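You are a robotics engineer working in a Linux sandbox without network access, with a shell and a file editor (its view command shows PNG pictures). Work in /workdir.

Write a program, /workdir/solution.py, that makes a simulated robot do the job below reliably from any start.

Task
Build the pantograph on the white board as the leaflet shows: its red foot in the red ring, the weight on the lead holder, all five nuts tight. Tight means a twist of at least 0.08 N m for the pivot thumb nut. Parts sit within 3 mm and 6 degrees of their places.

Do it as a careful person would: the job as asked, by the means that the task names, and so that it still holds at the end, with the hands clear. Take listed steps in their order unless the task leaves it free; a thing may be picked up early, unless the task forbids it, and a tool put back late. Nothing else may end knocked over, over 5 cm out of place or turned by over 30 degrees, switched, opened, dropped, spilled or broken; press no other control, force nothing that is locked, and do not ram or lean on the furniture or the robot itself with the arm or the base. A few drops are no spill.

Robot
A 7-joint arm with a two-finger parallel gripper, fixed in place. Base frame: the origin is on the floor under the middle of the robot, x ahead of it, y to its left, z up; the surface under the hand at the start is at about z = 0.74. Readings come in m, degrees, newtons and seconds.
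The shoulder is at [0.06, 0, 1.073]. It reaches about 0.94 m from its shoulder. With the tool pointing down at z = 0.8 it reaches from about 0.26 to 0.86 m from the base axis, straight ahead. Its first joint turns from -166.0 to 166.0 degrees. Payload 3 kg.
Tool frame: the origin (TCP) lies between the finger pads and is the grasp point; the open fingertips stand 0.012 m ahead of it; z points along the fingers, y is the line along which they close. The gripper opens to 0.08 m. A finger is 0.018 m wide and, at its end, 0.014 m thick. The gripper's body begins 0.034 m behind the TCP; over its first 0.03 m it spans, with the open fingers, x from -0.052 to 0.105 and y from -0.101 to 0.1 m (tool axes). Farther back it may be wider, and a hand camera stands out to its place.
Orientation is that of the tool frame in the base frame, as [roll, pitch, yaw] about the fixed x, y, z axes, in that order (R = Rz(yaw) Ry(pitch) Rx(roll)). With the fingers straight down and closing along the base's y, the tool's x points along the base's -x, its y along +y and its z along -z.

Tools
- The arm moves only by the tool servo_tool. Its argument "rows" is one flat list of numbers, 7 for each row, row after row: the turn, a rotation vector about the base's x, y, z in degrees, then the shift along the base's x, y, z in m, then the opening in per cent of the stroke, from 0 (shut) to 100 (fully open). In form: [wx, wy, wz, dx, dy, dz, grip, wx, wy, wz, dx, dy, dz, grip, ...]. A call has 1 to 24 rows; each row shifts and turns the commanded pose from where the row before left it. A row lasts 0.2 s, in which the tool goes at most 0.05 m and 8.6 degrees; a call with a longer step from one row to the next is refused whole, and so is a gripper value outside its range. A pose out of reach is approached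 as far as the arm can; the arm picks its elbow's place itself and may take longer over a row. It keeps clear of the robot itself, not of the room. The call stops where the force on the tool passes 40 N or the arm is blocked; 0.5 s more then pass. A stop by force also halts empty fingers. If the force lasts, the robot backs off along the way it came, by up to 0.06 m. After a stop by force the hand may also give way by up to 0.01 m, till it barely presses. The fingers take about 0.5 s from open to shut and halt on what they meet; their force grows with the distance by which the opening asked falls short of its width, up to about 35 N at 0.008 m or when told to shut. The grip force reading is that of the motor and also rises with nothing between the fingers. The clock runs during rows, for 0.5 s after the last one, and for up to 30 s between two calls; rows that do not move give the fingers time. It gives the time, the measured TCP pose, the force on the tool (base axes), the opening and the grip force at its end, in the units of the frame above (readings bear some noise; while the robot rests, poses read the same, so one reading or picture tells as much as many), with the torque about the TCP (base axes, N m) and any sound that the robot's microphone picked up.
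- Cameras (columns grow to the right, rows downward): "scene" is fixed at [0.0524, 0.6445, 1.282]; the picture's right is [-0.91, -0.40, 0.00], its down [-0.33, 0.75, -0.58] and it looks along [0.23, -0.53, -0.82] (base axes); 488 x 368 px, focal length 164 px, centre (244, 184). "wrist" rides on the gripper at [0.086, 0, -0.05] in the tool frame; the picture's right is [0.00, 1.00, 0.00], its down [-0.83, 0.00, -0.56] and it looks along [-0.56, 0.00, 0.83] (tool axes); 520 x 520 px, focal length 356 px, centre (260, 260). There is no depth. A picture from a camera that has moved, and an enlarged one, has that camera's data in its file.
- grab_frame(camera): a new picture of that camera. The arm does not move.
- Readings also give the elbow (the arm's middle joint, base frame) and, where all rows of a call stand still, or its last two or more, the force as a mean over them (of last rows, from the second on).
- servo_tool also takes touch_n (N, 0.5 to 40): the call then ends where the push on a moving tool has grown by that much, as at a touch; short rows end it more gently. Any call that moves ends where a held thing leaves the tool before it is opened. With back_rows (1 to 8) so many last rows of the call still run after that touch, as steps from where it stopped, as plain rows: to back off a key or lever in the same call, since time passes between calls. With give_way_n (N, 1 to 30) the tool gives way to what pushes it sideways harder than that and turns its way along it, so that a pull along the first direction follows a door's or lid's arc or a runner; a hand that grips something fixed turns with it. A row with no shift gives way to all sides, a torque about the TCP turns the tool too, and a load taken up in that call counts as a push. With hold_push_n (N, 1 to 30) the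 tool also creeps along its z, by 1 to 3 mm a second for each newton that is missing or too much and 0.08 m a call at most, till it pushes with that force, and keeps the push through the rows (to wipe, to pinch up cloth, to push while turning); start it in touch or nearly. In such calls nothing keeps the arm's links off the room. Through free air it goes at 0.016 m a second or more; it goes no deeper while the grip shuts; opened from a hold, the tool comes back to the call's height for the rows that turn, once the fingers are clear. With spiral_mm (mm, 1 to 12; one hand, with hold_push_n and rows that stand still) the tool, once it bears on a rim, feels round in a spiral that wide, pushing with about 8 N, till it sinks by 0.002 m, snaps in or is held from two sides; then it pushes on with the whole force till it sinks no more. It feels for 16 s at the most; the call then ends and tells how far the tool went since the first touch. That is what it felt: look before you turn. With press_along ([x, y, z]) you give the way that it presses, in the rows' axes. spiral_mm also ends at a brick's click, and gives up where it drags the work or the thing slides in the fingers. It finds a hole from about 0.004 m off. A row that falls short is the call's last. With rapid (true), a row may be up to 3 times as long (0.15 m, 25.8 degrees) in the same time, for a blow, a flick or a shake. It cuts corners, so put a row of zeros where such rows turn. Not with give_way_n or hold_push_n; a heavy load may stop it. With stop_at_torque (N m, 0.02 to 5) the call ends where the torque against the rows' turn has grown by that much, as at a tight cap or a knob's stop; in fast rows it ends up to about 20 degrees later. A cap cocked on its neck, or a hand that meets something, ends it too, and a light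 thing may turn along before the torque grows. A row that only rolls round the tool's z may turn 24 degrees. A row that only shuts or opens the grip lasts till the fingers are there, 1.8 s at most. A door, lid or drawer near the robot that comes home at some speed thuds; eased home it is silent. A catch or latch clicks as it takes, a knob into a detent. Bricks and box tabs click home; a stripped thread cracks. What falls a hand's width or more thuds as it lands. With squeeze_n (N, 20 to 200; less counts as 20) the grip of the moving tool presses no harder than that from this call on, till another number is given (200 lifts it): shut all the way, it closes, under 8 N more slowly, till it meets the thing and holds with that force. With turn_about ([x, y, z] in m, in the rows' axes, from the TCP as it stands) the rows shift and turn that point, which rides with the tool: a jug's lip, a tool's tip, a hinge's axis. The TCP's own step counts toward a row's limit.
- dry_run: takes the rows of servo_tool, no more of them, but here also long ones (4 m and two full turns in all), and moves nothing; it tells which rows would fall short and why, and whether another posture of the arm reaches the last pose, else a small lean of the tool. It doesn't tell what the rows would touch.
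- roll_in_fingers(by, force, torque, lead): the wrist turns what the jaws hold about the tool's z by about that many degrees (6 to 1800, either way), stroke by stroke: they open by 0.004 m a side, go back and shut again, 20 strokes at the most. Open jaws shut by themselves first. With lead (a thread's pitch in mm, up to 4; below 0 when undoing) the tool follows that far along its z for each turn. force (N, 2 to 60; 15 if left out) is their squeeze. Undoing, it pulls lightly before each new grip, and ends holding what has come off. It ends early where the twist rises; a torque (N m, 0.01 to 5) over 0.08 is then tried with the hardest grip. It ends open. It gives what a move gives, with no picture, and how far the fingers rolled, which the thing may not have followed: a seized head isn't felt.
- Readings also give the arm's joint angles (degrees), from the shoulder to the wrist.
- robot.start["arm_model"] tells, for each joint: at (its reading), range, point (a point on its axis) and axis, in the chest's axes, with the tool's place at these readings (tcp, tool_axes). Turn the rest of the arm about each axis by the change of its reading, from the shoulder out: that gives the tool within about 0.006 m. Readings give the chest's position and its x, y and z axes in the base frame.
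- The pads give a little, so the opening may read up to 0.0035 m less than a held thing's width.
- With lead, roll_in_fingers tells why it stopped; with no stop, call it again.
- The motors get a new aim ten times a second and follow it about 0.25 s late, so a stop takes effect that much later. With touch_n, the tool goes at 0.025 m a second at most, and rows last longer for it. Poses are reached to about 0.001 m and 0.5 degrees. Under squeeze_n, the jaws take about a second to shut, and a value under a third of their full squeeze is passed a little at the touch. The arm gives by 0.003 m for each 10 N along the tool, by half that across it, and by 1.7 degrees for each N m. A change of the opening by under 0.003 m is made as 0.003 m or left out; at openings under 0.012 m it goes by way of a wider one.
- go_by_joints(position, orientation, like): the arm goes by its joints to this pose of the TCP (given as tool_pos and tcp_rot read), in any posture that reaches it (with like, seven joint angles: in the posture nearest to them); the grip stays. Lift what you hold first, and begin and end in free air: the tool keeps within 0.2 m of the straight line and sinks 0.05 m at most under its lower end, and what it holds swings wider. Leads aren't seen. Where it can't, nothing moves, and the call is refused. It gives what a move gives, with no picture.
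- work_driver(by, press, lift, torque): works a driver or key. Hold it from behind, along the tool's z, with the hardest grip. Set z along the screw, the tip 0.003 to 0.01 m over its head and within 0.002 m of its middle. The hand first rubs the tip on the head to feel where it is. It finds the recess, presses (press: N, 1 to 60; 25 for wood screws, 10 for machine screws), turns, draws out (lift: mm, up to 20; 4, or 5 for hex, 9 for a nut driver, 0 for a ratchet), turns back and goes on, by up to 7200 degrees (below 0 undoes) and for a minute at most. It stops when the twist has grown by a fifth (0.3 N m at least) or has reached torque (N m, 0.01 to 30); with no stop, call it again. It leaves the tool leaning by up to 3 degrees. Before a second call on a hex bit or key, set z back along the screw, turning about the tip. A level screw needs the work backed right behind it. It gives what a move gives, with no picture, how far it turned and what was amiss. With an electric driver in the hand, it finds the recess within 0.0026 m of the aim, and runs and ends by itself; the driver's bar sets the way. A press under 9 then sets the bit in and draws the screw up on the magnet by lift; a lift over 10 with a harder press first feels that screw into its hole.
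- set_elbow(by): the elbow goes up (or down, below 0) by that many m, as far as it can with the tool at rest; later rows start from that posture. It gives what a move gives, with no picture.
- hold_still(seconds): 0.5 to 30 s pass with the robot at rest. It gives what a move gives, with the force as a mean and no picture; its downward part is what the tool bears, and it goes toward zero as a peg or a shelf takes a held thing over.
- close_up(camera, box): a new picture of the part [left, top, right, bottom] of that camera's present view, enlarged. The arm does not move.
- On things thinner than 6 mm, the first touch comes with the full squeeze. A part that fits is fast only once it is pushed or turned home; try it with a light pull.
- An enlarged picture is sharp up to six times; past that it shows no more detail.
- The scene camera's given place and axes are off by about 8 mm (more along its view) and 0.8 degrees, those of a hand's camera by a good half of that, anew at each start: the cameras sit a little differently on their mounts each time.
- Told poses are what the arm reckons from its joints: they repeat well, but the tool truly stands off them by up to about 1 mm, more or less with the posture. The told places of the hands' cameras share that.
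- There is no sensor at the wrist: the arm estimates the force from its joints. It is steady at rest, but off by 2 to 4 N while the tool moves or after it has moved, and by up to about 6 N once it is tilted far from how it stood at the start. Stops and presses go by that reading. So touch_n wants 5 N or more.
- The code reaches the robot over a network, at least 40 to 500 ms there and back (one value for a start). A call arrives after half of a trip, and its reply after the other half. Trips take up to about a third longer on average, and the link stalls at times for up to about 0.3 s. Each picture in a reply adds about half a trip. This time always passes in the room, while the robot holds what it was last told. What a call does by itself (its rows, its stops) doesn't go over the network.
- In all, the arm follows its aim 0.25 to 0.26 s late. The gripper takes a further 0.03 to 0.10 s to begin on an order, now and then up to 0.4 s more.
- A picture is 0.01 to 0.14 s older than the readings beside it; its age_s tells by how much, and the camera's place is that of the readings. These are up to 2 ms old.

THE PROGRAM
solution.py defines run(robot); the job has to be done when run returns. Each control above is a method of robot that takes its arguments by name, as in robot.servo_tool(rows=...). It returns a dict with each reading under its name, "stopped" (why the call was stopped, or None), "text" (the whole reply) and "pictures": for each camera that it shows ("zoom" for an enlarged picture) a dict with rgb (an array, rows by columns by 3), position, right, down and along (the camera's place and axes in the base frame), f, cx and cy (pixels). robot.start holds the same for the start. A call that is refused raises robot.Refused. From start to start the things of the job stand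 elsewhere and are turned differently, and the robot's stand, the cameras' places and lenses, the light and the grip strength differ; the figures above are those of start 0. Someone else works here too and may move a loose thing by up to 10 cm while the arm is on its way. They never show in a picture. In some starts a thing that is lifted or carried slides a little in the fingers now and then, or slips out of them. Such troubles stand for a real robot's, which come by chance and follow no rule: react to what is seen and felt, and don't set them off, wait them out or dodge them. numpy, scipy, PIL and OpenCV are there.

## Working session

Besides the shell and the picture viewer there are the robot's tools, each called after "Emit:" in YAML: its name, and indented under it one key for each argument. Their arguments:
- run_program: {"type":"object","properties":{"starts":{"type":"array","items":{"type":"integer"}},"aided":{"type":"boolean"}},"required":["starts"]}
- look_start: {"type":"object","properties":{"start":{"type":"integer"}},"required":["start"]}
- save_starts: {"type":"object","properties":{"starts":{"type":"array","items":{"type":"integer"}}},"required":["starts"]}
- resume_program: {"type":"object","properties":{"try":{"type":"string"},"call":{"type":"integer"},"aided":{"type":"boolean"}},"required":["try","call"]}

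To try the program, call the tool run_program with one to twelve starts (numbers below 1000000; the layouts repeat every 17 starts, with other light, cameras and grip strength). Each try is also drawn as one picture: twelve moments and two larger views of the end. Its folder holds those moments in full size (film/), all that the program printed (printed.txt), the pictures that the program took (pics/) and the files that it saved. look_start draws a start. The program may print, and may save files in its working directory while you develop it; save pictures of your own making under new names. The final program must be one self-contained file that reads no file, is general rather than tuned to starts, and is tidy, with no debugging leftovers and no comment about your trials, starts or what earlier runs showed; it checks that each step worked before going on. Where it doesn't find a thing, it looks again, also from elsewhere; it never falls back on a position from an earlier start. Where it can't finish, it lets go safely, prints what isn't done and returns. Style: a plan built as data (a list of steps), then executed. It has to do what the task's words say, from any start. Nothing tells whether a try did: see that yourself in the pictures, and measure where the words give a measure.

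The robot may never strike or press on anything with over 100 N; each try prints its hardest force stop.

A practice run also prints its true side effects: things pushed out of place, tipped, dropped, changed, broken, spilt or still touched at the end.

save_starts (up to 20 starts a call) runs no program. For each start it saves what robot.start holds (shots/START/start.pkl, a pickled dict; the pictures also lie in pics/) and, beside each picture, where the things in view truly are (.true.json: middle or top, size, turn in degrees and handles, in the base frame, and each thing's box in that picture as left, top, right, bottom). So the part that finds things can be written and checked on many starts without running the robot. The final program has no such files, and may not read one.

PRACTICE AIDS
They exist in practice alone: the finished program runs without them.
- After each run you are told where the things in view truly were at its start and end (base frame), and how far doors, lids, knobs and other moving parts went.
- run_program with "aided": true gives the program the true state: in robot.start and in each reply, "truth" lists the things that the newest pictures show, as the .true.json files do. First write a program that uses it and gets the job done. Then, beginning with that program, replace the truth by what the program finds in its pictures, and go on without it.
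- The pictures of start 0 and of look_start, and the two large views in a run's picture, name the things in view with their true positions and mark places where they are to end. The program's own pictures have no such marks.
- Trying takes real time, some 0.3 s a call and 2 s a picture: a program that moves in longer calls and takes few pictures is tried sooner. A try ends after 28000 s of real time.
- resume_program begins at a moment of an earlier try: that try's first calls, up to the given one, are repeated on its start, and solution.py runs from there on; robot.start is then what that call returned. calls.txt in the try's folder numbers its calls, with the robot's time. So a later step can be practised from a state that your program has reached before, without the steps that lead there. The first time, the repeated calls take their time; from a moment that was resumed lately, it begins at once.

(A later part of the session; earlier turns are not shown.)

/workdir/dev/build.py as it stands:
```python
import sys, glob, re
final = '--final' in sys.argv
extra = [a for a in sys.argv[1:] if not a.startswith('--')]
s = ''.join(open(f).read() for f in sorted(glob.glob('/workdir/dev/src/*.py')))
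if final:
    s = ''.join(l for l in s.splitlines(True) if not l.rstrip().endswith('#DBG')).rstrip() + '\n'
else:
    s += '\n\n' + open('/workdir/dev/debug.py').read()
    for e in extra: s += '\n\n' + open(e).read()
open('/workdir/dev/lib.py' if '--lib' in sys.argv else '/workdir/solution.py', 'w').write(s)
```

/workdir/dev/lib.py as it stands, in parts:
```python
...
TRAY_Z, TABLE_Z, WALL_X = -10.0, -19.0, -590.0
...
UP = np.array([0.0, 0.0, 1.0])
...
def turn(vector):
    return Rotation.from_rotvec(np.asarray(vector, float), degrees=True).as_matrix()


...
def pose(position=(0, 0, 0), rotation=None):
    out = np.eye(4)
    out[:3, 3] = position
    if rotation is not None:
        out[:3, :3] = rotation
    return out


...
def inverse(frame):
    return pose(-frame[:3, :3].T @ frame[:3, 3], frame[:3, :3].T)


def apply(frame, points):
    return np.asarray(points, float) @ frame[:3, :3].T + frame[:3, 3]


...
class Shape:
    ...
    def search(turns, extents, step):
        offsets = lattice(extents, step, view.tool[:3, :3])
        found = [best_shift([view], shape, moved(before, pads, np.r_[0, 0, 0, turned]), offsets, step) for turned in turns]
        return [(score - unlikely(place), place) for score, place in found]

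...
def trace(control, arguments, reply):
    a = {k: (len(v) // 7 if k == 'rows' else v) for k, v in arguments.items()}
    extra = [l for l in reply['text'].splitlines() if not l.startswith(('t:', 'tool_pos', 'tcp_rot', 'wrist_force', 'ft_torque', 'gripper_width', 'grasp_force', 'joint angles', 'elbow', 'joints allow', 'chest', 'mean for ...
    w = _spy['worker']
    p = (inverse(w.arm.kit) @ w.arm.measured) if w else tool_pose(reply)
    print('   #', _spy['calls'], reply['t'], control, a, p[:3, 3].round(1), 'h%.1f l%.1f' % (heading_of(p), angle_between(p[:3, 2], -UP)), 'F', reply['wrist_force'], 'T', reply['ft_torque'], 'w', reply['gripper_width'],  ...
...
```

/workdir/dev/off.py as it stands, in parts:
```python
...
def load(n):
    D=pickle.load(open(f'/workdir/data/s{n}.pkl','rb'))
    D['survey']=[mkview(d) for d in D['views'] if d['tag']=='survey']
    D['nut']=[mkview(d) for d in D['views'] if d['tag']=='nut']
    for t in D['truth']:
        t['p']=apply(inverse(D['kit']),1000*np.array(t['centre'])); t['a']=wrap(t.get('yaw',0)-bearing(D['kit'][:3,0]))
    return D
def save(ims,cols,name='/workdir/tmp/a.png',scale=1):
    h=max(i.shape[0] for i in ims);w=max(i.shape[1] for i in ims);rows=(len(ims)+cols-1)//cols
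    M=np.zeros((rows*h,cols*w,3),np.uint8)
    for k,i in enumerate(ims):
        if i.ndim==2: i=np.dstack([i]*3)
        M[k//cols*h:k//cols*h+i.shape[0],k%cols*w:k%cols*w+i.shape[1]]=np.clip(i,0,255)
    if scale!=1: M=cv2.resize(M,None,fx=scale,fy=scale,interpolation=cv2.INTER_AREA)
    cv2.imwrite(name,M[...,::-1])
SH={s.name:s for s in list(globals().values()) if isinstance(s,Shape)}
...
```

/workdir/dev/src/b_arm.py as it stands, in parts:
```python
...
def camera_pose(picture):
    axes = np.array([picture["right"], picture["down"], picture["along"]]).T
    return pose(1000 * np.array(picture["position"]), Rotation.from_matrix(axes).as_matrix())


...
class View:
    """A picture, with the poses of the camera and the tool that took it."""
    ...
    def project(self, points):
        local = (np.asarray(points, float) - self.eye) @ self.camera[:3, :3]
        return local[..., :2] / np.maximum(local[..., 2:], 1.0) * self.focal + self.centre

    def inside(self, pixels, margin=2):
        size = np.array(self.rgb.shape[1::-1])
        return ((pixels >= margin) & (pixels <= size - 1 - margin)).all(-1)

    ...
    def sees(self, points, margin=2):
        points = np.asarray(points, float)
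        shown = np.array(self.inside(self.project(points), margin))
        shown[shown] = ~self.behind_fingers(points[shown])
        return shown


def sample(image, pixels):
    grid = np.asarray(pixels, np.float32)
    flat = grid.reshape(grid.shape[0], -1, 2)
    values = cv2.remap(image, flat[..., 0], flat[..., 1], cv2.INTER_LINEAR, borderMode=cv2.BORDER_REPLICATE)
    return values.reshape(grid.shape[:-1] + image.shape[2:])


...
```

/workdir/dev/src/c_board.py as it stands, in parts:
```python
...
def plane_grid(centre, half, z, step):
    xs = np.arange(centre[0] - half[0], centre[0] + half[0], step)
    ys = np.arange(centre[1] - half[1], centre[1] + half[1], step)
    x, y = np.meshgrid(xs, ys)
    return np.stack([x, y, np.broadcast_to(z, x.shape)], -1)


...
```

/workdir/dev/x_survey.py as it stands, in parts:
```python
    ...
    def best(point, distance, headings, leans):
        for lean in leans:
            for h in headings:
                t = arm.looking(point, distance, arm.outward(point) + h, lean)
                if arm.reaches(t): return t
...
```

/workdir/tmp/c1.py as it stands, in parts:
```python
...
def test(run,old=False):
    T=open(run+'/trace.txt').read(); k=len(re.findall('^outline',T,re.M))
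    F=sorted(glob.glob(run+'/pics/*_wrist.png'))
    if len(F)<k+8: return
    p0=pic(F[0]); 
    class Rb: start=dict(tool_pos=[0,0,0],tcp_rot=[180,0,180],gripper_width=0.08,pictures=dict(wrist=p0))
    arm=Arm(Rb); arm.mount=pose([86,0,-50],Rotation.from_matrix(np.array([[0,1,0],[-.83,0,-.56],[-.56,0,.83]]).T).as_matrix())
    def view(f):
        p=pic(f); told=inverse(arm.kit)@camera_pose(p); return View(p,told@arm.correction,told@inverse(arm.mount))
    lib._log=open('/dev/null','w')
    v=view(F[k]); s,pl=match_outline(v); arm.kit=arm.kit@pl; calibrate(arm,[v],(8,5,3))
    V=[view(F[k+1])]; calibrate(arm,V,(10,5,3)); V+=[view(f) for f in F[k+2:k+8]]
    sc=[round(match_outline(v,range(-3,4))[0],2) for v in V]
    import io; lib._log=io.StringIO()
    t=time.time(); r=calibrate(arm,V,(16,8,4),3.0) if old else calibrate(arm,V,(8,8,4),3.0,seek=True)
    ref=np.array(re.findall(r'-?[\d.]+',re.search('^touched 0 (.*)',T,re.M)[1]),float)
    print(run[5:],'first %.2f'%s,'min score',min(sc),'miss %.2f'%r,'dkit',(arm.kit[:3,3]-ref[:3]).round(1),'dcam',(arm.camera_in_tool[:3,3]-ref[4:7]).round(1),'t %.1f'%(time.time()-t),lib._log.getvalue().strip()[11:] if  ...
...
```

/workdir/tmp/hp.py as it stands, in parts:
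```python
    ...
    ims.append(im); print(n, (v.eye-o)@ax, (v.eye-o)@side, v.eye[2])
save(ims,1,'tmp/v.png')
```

View /workdir/runs/031_start83/film.png

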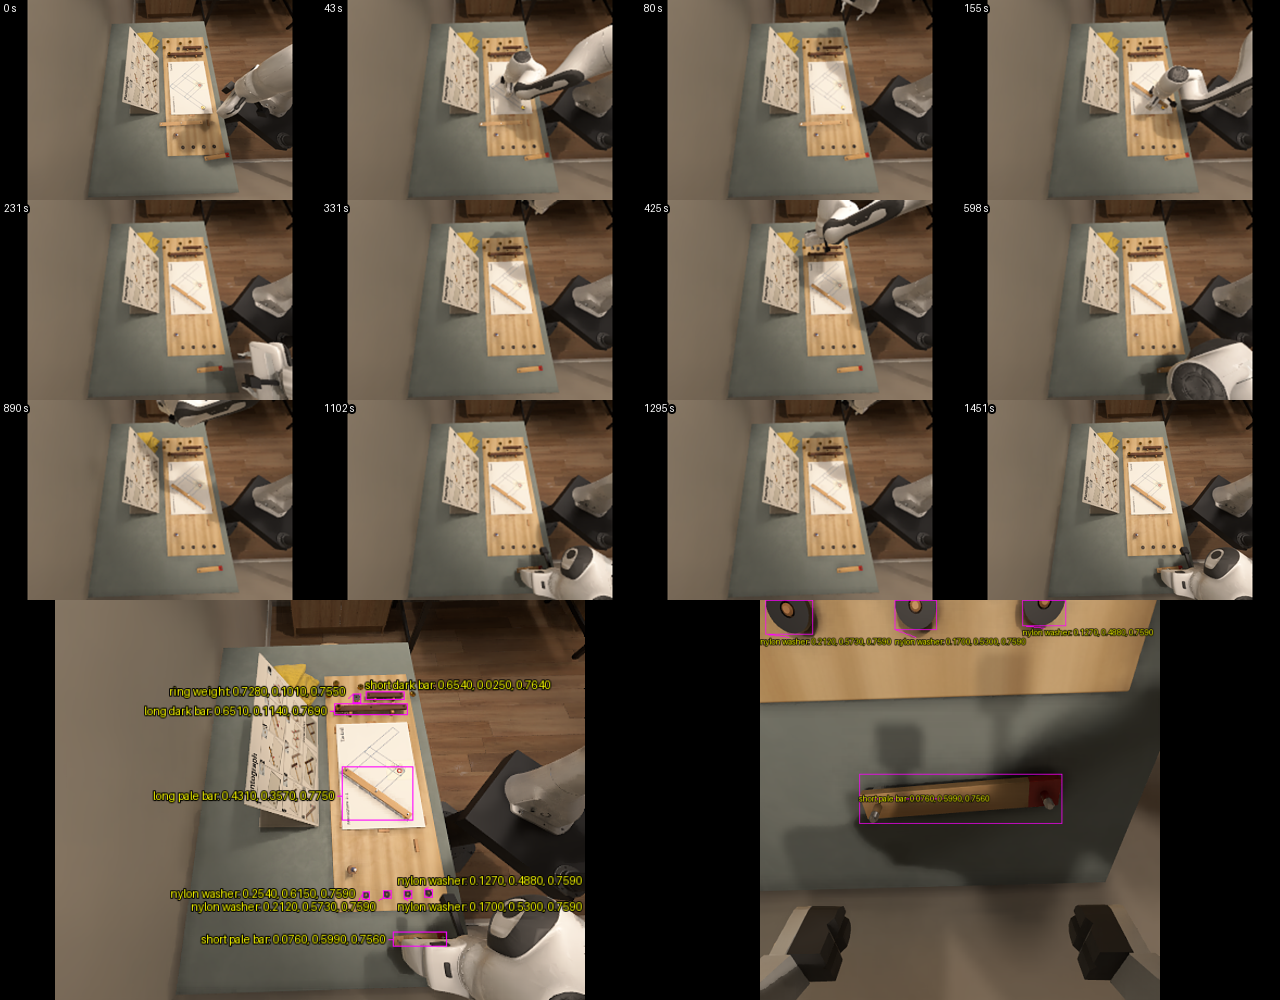

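```bash
cd /workdir; python3 dev/build.py --lib; cat > tmp/t1.py <<'E'
import sys,re,glob,json; sys.path.insert(0,'dev')
from off import *
def pic(f):
    d=json.load(open(f.replace('.png','.json'))); d['rgb']=cv2.imread(f)[...,::-1].copy(); return d
done={}; ims=[]
for run in sorted(glob.glob('runs/0[23]*'),reverse=True):
    s=int(run.split('start')[1])
    if s%17 in done or s==84 or not os.path.exists(run+'/r001.pkl'): continue
    T=open(run+'/trace.txt').read(); m=re.search('^touched 0 (.*)',T,re.M)
    if not m: continue
    ref=np.array(re.findall(r'-?[\d.]+',m[1]),float); kit=pose(ref[:3],turn(ref[3]*UP))
    mount=pose([86,0,-50],Rotation.from_matrix(np.array([[0,1,0],[-.83,0,-.56],[-.56,0,.83]]).T).as_matrix())
    corr=pose(mount[:3,:3].T@(ref[4:7]-[86,0,-50]),turn(ref[7:10]))
    grid=plane_grid((-560,0),(130,300),TABLE_Z,1.5); best=None
    for f in sorted(glob.glob(run+'/pics/*_wrist.png'))[8:40]:
        p=pic(f); told=inverse(kit)@camera_pose(p); v=View(p,told@corr,told@inverse(mount))
        n=v.sees(np.array([[-620,y,TABLE_Z] for y in range(-200,201,20)],float)).sum()
        if best is None or n>best[0]: best=(n,v)
    v=best[1]; im=sample(v.rgb,v.project(grid))*v.inside(v.project(grid))[...,None]
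    im=np.ascontiguousarray((255*(im/255.)**.6).astype('u1')[::-1])
    for x in (-630,-610,-590):
        c=int((x+690)/1.5); im[::8,c]=(255,0,0)
    cv2.putText(im,str(s%17),(2,14),0,.5,(255,255,0),1); ims.append(im); done[s%17]=1
save(ims,9,'tmp/v.png')
E
python3 tmp/t1.py
```

```text
(no output)
```

View /workdir/tmp/v.png

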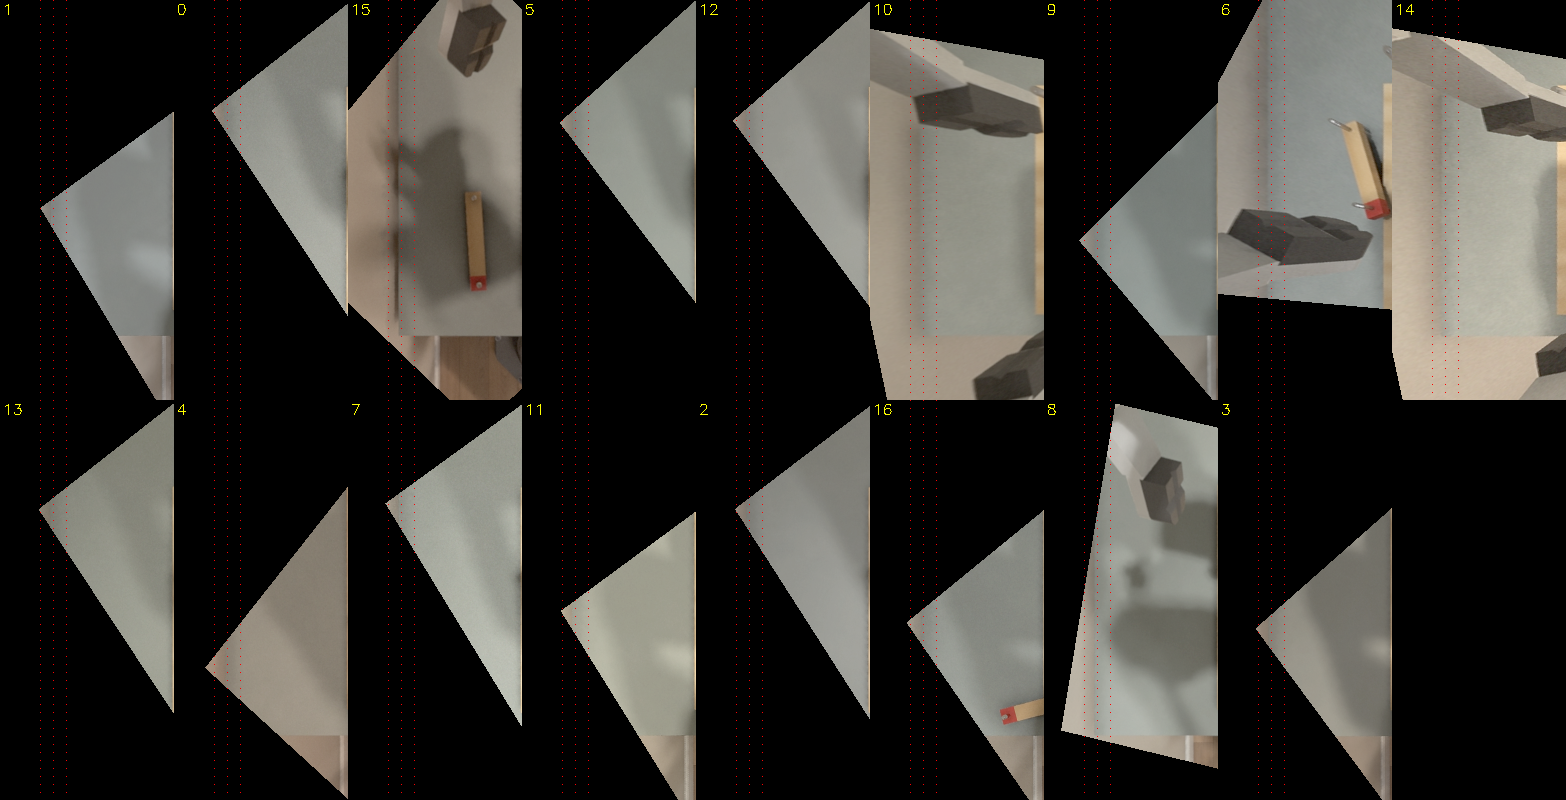

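```bash
cd /workdir; cat > tmp/m1.py <<'E'
import sys,re,glob,pickle; sys.path.insert(0,'dev')
from off import *
n=0
for run in sorted(glob.glob('runs/02[5-9]*')+glob.glob('runs/03*')):
    F=sorted(glob.glob(run+'/r[0-9]*.pkl'))
    if not F: continue
    n+=1; known={}; handled=set(); out=[]
    prev=None; touched=[]
    for f in F:
        R=pickle.load(open(f,'rb')); K=inverse(R['kit'])
        if R['tag']=='before grasp' and R['fit']>0.45: touched.append(apply(R['place'],SH[R['shape']].middle))
        for t in R['truth']:
            if 'bar' not in t['name'] and 'weight' not in t['name'] and 'holder' not in t['name']: continue
            p=apply(K,1000*np.array(t['centre'])); nm=t['name']
            if nm in known and nm not in handled and np.linalg.norm(p-known[nm])>15:
                if not any(np.linalg.norm(q-known[nm])<20 for q in touched): out.append((f[-7:-4],nm,known[nm][:2].round().tolist(),p[:2].round().tolist()))
                handled.add(nm)
            known[nm]=p
    T=open(run+'/trace.txt').read(); L=re.findall(r'\n(\d+ before grasp (?:nut|washer).*)\nTROUBLE the \w+ is no longer',T)
    if out or L: print(run[5:],out,[l[:70] for l in L])
print(n)
E
python3 tmp/m1.py; grep -n "SEARCH_LOW" dev/src/f_spot.py | head -2
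```

```text
025_start46 [('002', 'long pale bar', [-250.0, 1.0], [-251.0, -30.0])] []
027_start54 [('017', 'short pale bar', [-320.0, -106.0], [-322.0, -106.0])] []
027_start58 [] ['153 before grasp nut fit 0.38 at [ 18.1 -57.3  12.5] yaw 0.00 tilt 180']
027_start59 [('100', 'ring weight', [300.0, 76.0], [324.0, 100.0]), ('107', 'lead holder', [-316.0, 110.0], [-366.0, -233.0])] []
027_start61 [] ['190 before grasp nut fit 0.00 at [-19.7  87.2   3. ] yaw 0.00 tilt 0.0']
027_start66 [('080', 'long dark bar', [251.0, 0.0], [251.0, 0.0])] []
029_start58 [] ['191 before grasp nut fit 0.36 at [-281.7  -25.1    1.9] yaw -28.54 til']
030_start74 [] ['105 before grasp nut fit 0.03 at [333.2  37.7 -10. ] yaw 0.00 tilt 0.0']
031_start83 [('009', 'short pale bar', [-438.0, -113.0], [-500.0, -63.0])] []
54
5:SEARCH_LOW, SEARCH_HIGH = np.array([-540.0, -215.0]), np.array([540.0, 230.0])
45:    coarse = plane_grid((SEARCH_LOW + SEARCH_HIGH) / 2, (SEARCH_HIGH - SEARCH_LOW) / 2, z, 10.0).reshape(-1, 3)
```

```bash
cd /workdir; ls; wc -l dev/src/*.py
```

```text
__pycache__
data
dev
pics
runs
shots
solution.py
start0
tmp
   134 dev/src/a_head.py
   254 dev/src/b_arm.py
   222 dev/src/c_board.py
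   181 dev/src/d_shapes.py
   215 dev/src/e_fit.py
   125 dev/src/f_spot.py
   321 dev/src/g_bench.py
   233 dev/src/h_plan.py
   633 dev/src/i_work.py
   116 dev/src/j_run.py
  2434 total
```

```bash
cd /workdir; cat dev/src/a_head.py dev/src/b_arm.py
```

```text
"""Builds the pantograph kit on its drawing board, in the order of the leaflet.

Lengths are in mm and angles in degrees. Poses are 4 x 4 matrices in the kit frame: its origin is the
middle of the white board's top, x runs from the post to the lead and y towards the leaflet.
"""
from collections import Counter
from contextlib import suppress
from dataclasses import dataclass
from functools import cached_property, lru_cache, partial
from itertools import product

import cv2
import numpy as np
from scipy.optimize import least_squares
from scipy.spatial import cKDTree
from scipy.spatial.transform import Rotation

# ---------------------------------------------------------------------------------------------
# The kit
# ---------------------------------------------------------------------------------------------

TRAY_Z, TABLE_Z, WALL_X = -10.0, -19.0, -590.0
BOARD_HALF, TRAY_HALF = (195.0, 131.0), (430.0, 165.0)
TABLE_IN_BASE = 740.0
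PITCH = 120.0
POST, RING, LEAD = np.array([-155.0, -75.0]), np.array([0.0, -75.0]), np.array([155.0, -75.0])
APEX = RING + [0.0, np.sqrt((2 * PITCH) ** 2 - 155.0 ** 2)]
LEFT, RIGHT = (POST + APEX) / 2, (APEX + LEAD) / 2
OUTLINE_HALF = 14.0
UP = np.array([0.0, 0.0, 1.0])


class Trouble(Exception):
    """A step did not work out."""


class BadHold(Trouble):
    """The part in the fingers has to be put down and taken anew."""


class Disturbed(Trouble):
    """What was built before is no longer as it should be."""


# ---------------------------------------------------------------------------------------------
# Geometry
# ---------------------------------------------------------------------------------------------

def unit(v):
    v = np.asarray(v, float)
    return v / (np.linalg.norm(v, axis=-1, keepdims=True) + 1e-12)


def levelled(v):
    return unit(np.multiply(v, (1, 1, 0)))


def turn(vector):
    return Rotation.from_rotvec(np.asarray(vector, float), degrees=True).as_matrix()


def turn_of(matrix):
    return Rotation.from_matrix(matrix).as_rotvec(degrees=True)


def pose(position=(0, 0, 0), rotation=None):
    out = np.eye(4)
    out[:3, 3] = position
    if rotation is not None:
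        out[:3, :3] = rotation
    return out


def flat_pose(xy, z, yaw=0.0):
    return pose([xy[0], xy[1], z], turn([0, 0, yaw]))


def inverse(frame):
    return pose(-frame[:3, :3].T @ frame[:3, 3], frame[:3, :3].T)


def apply(frame, points):
    return np.asarray(points, float) @ frame[:3, :3].T + frame[:3, 3]


def shifted(frame, offset):
    return pose(frame[:3, 3] + offset, frame[:3, :3])


def raised(frame, height):
    return shifted(frame, height * UP)


def nudged(frame, change):
    """The frame shifted, and turned about its own origin."""
    return pose(frame[:3, 3] + change[:3, 3], change[:3, :3] @ frame[:3, :3])


def gap(start, end):
    return end[:3, 3] - start[:3, 3], turn_of(end[:3, :3] @ start[:3, :3].T)


def bearing(v):
    return float(np.degrees(np.arctan2(v[1], v[0])))


def towards(angle):
    return np.array([np.cos(np.radians(angle)), np.sin(np.radians(angle)), 0.0])


def wrap(angle, low=-180.0):
    return (angle - low) % 360.0 + low


def angle_between(a, b):
    return float(np.degrees(np.arccos(np.clip(unit(a) @ unit(b), -1, 1))))


def hand_rotation(heading, lean=0.0):
    """Fingers down, camera looking towards heading; a positive lean lifts the camera's side."""
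    return turn([0, 0, heading]) @ turn([0, lean, 0]) @ np.diag([-1.0, 1.0, -1.0])


def heading_of(frame):
    return bearing(frame[:3, 1]) - 90.0


def floor_at(points):
    """Height of the board, the tray or the table under these points."""
    x, y = np.abs(np.asarray(points)[..., 0]), np.abs(np.asarray(points)[..., 1])
    on_tray = np.where((x <= TRAY_HALF[0]) & (y <= TRAY_HALF[1]), TRAY_Z, TABLE_Z)
    return np.where((x <= BOARD_HALF[0]) & (y <= BOARD_HALF[1]), 0.0, on_tray)


# ---------------------------------------------------------------------------------------------
# The arm and its camera
# ---------------------------------------------------------------------------------------------

def camera_pose(picture):
    axes = np.array([picture["right"], picture["down"], picture["along"]]).T
    return pose(1000 * np.array(picture["position"]), Rotation.from_matrix(axes).as_matrix())


def tool_pose(reply):
    rotation = Rotation.from_euler("xyz", reply["tcp_rot"], degrees=True).as_matrix()
    return pose(1000 * np.array(reply["tool_pos"]), rotation)


class View:
    """A picture, with the poses of the camera and the tool that took it."""

    def __init__(self, picture, camera, tool):
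        self.rgb = np.asarray(picture["rgb"])
        self.focal = picture["f"]
        self.centre = np.array([picture["cx"], picture["cy"]]) - 0.5
        self.told = camera_pose(picture)
        self.camera, self.tool = camera, tool
        self.opening = 80.0
        self.blockers, self.fields, self.smoothed = [], {}, {}

    @cached_property
    def log(self):
        return np.log(self.rgb.astype(np.float32) + 12.0)

    def smooth(self, blur):
        blur = round(float(blur) * 2) / 2
        if blur not in self.smoothed:
            self.smoothed[blur] = cv2.GaussianBlur(colour_boost(self.log), (0, 0), blur)
        return self.smoothed[blur]

    @property
    def eye(self):
        return self.camera[:3, 3]

    def project(self, points):
        local = (np.asarray(points, float) - self.eye) @ self.camera[:3, :3]
        return local[..., :2] / np.maximum(local[..., 2:], 1.0) * self.focal + self.centre

    def inside(self, pixels, margin=2):
        size = np.array(self.rgb.shape[1::-1])
        return ((pixels >= margin) & (pixels <= size - 1 - margin)).all(-1)

    def behind_fingers(self, points):
        """Whether a finger lies on the line of sight to each point."""
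        back = inverse(self.tool)
        eye, rays = apply(back, self.eye), apply(back, points)
        rays = rays - eye + 1e-9
        half, hidden = self.opening / 2, False
        for side in (-1, 1):
            for inner, outer, wide, top, tip in FINGER_BOXES:
                a = (np.array([-wide - 1, side * (half + inner - 0.5), top]) - eye) / rays
                b = (np.array([wide + 1, side * (half + outer + 2), tip + 1]) - eye) / rays
                enter, leave = np.minimum(a, b).max(-1), np.maximum(a, b).min(-1)
                hidden = hidden | ((enter < leave) & (enter < 1))
        return hidden

    def behind_blockers(self, points):
        hidden = np.zeros(len(points), bool)
        for shape, place in self.blockers:
            back = inverse(place)
            hidden |= shape.hides(apply(back, self.eye), apply(back, points), -0.5)
        return hidden

    def sees(self, points, margin=2):
        points = np.asarray(points, float)
        shown = np.array(self.inside(self.project(points), margin))
        shown[shown] = ~self.behind_fingers(points[shown])
        return shown


def sample(image, pixels):
    grid = np.asarray(pixels, np.float32)
    flat = grid.reshape(grid.shape[0], -1, 2)
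    values = cv2.remap(image, flat[..., 0], flat[..., 1], cv2.INTER_LINEAR, borderMode=cv2.BORDER_REPLICATE)
    return values.reshape(grid.shape[:-1] + image.shape[2:])


# A finger as boxes: inner and outer face from the pad, half width, upper and lower end along the tool's z.
FINGER_BOXES = [(0.0, 14.0, 9.0, -10.0, 12.0), (5.0, 27.0, 11.0, -40.0, -6.0)]
FINGERTIP = 12.0
SHOULDER = np.array([60.0, 0.0, 1073.0])
FLANGE = np.array([0.0, 0.0, -210.0])
WRIST_RANGE = (270.0, 704.0)
OVER_TABLE = pose([0, 0, TABLE_IN_BASE - TABLE_Z])  # stands in for the kit's frame till the board is found


class Arm:
    """Moves the tool in the kit frame and takes pictures with the hand camera."""

    def __init__(self, robot):
        self.robot = robot
        self.reply = robot.start
        self.measured = tool_pose(robot.start)
        self.bias = np.eye(4)
        self.commanded = self.measured.copy()
        self.opening = 1000 * robot.start["gripper_width"]
        picture = robot.start["pictures"]["wrist"]
        self.mount = inverse(self.measured) @ camera_pose(picture)
        self.lens = picture
        self.correction = np.eye(4)
        self.kit = OVER_TABLE

    @property
    def tool(self):
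        return inverse(self.kit) @ self.measured

    @property
    def aim(self):
        return inverse(self.kit) @ self.commanded

    @property
    def width(self):
        return 1000 * self.reply["gripper_width"]

    @property
    def camera_in_tool(self):
        return self.mount @ self.correction

    def outward(self, point):
        """The heading that points from the shoulder to this point."""
        return bearing(np.asarray(point)[:2] - apply(inverse(self.kit), SHOULDER)[:2])

    def wrist_turn(self, tool):
        """How far the hand is turned from pointing outward, within the range of the last joint."""
        return wrap(heading_of(tool) - self.outward(apply(tool, FLANGE)), -135.0)

    def reaches(self, tool, slack=0.0):
        along, flange = tool[:3, 2], apply(tool, FLANGE) - apply(inverse(self.kit), SHOULDER)
        wrist = np.linalg.norm(flange - 88 * unit(flange - (flange @ along) * along))
        return WRIST_RANGE[0] - slack < wrist < WRIST_RANGE[1] + slack

    def call(self, control, **arguments):
        self.reply = getattr(self.robot, control)(**arguments)
        self.measured = nudged(tool_pose(self.reply), self.bias)
        trace(control, arguments, self.reply)  #DBG
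        return self.reply

    def between(self, start, end, step, step_turn=8.0):
        """Poses from start to end, turning the way that the wrist's range allows."""
        wound = -self.reply["joint angles"][6]
        change = self.wrist_turn(end) - wound - wrap(self.wrist_turn(start) - wound)
        sweep = (wrap(self.outward(apply(end, FLANGE)) - self.outward(apply(start, FLANGE)))
                 + (wrap(change) if abs(wrap(change)) < 20 else change))
        rest = turn_of(turn([0, 0, -sweep]) @ end[:3, :3] @ start[:3, :3].T)
        shift = end[:3, 3] - start[:3, 3]
        count = int(max(1, np.ceil(np.linalg.norm(shift) / step),
                        np.ceil((abs(sweep) + np.linalg.norm(rest)) / step_turn)))
        return [pose(start[:3, 3] + s * shift, turn([0, 0, s * sweep]) @ turn(s * rest) @ start[:3, :3])
                for s in np.arange(1, count + 1) / count]

    def follow(self, poses, **options):
        """Runs through the poses, a row each. Returns why the robot stopped, or None."""
        for first in range(0, len(poses), 24):
            rows, way = [], [self.commanded] + [self.kit @ target for target in poses[first:first + 24]]
            for shift, twist in map(gap, way, way[1:]):
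                rows += [*twist, *shift / 1000, min(100.0, self.opening / 0.8)]
            stopped = self.call("servo_tool", rows=[float(v) for v in rows], **options)["stopped"]
            self.commanded = self.measured.copy() if stopped else way[-1]
            if stopped:
                return stopped
        self.settle(0.3)
        return None

    def settle(self, share):
        """Draws the reckoned command towards the measured pose, which scatters about the true command."""
        shift, twist = gap(self.commanded, self.measured)
        if np.linalg.norm(shift) > 4 or np.linalg.norm(twist) > 2:
            share = 1.0
        self.commanded = nudged(self.commanded, pose(share * shift, turn(share * twist)))

    def move(self, *targets, step=40.0, **options):
        poses, start = [], self.aim
        for target in targets:
            poses += self.between(start, target, step)
            start = target
        return self.follow(poses, **options)

    def grip(self, opening, **options):
        self.opening = opening
        self.follow([self.aim], **options)

    def wind(self, to, opening, push=0.0, step=22.0, **options):
        """Sets the fingers, sinks by the push and rolls about the vertical to this turn of the wrist."""
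        start, self.opening = self.aim, opening
        sweep = to - self.wrist_turn(start)
        return self.follow([start] + [nudged(start, pose(-push * UP, turn(angle * UP)))
                                      for angle in np.linspace(0, sweep, int(abs(sweep) / step) + 2)], **options)

    def unscrew(self, pitch):
        self.call("roll_in_fingers", by=-1800, force=15, torque=0.3, lead=-pitch)
        self.commanded, self.opening = self.measured.copy(), self.width

    @property
    def swivel(self):
        """How far the upper arm is rolled out of its usual posture."""
        return abs(self.reply["joint angles"][2])

    def lift_elbow(self):
        if self.swivel > 30:
            self.call("set_elbow", by=0.2)
            self.settle(0.3)

    def untwist(self):
        """Goes by the joints to the usual posture for the tool's present pose."""
        position = self.reply["tool_pos"]
        like = [bearing(1000 * np.array(position) - SHOULDER), 20, 0, 110, 0, 60, self.reply["joint angles"][6]]
        with suppress(self.robot.Refused):
            self.call("go_by_joints", position=position, orientation=self.reply["tcp_rot"], like=like)
            self.settle(1.0)

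    def foresee(self, tool):
        """A stand-in view that tells what the camera would have in sight with the tool there."""
        view = View(self.lens, tool @ self.camera_in_tool, tool)
        view.opening = self.width
        return view

    def view_of(self, picture):
        """The picture as a view. Its camera data tell the tool's pose best, so the readings are tied to them."""
        tool = camera_pose(picture) @ inverse(self.mount)
        shift, twist = gap(self.measured, tool)
        change = pose(shift, turn(twist))
        self.bias, self.commanded, self.measured = nudged(self.bias, change), nudged(self.commanded, change), tool
        told = inverse(self.kit) @ camera_pose(picture)
        view = View(picture, told @ self.correction, told @ inverse(self.mount))
        view.opening = self.width
        return view

    def photo(self, points=None, border=0.0):
        """A picture of the whole view, or one enlarged on these points and a border round them."""
        if points is not None:
            whole, points = self.foresee(self.tool), np.atleast_2d(points)
            pixels = whole.project(points)
            grow = border * whole.focal / ((points - whole.eye) @ whole.camera[:3, 2]).clip(30)[:, None]
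            size = whole.rgb.shape[0]
            low, high = (pixels - 1.2 * grow).min(0).clip(0, size), (pixels + 1.2 * grow).max(0).clip(0, size)
            side = int(max(size / 6 + 1, (high - low).max()))
            if side < 0.9 * size:
                left, top = (int(v) for v in ((low + high - side) / 2).clip(0, size - side))
                reply = self.robot.close_up(camera="wrist", box=[left, top, left + side, top + side])
                return self.view_of(reply["pictures"]["zoom"])
        return self.view_of(self.robot.grab_frame(camera="wrist")["pictures"]["wrist"])

    def looking(self, point, distance, heading, lean):
        """The tool pose whose camera has the point in mid-picture."""
        rotation = hand_rotation(heading, lean)
        return pose(np.asarray(point) - rotation @ apply(self.camera_in_tool, (0, 0, distance)), rotation)
```

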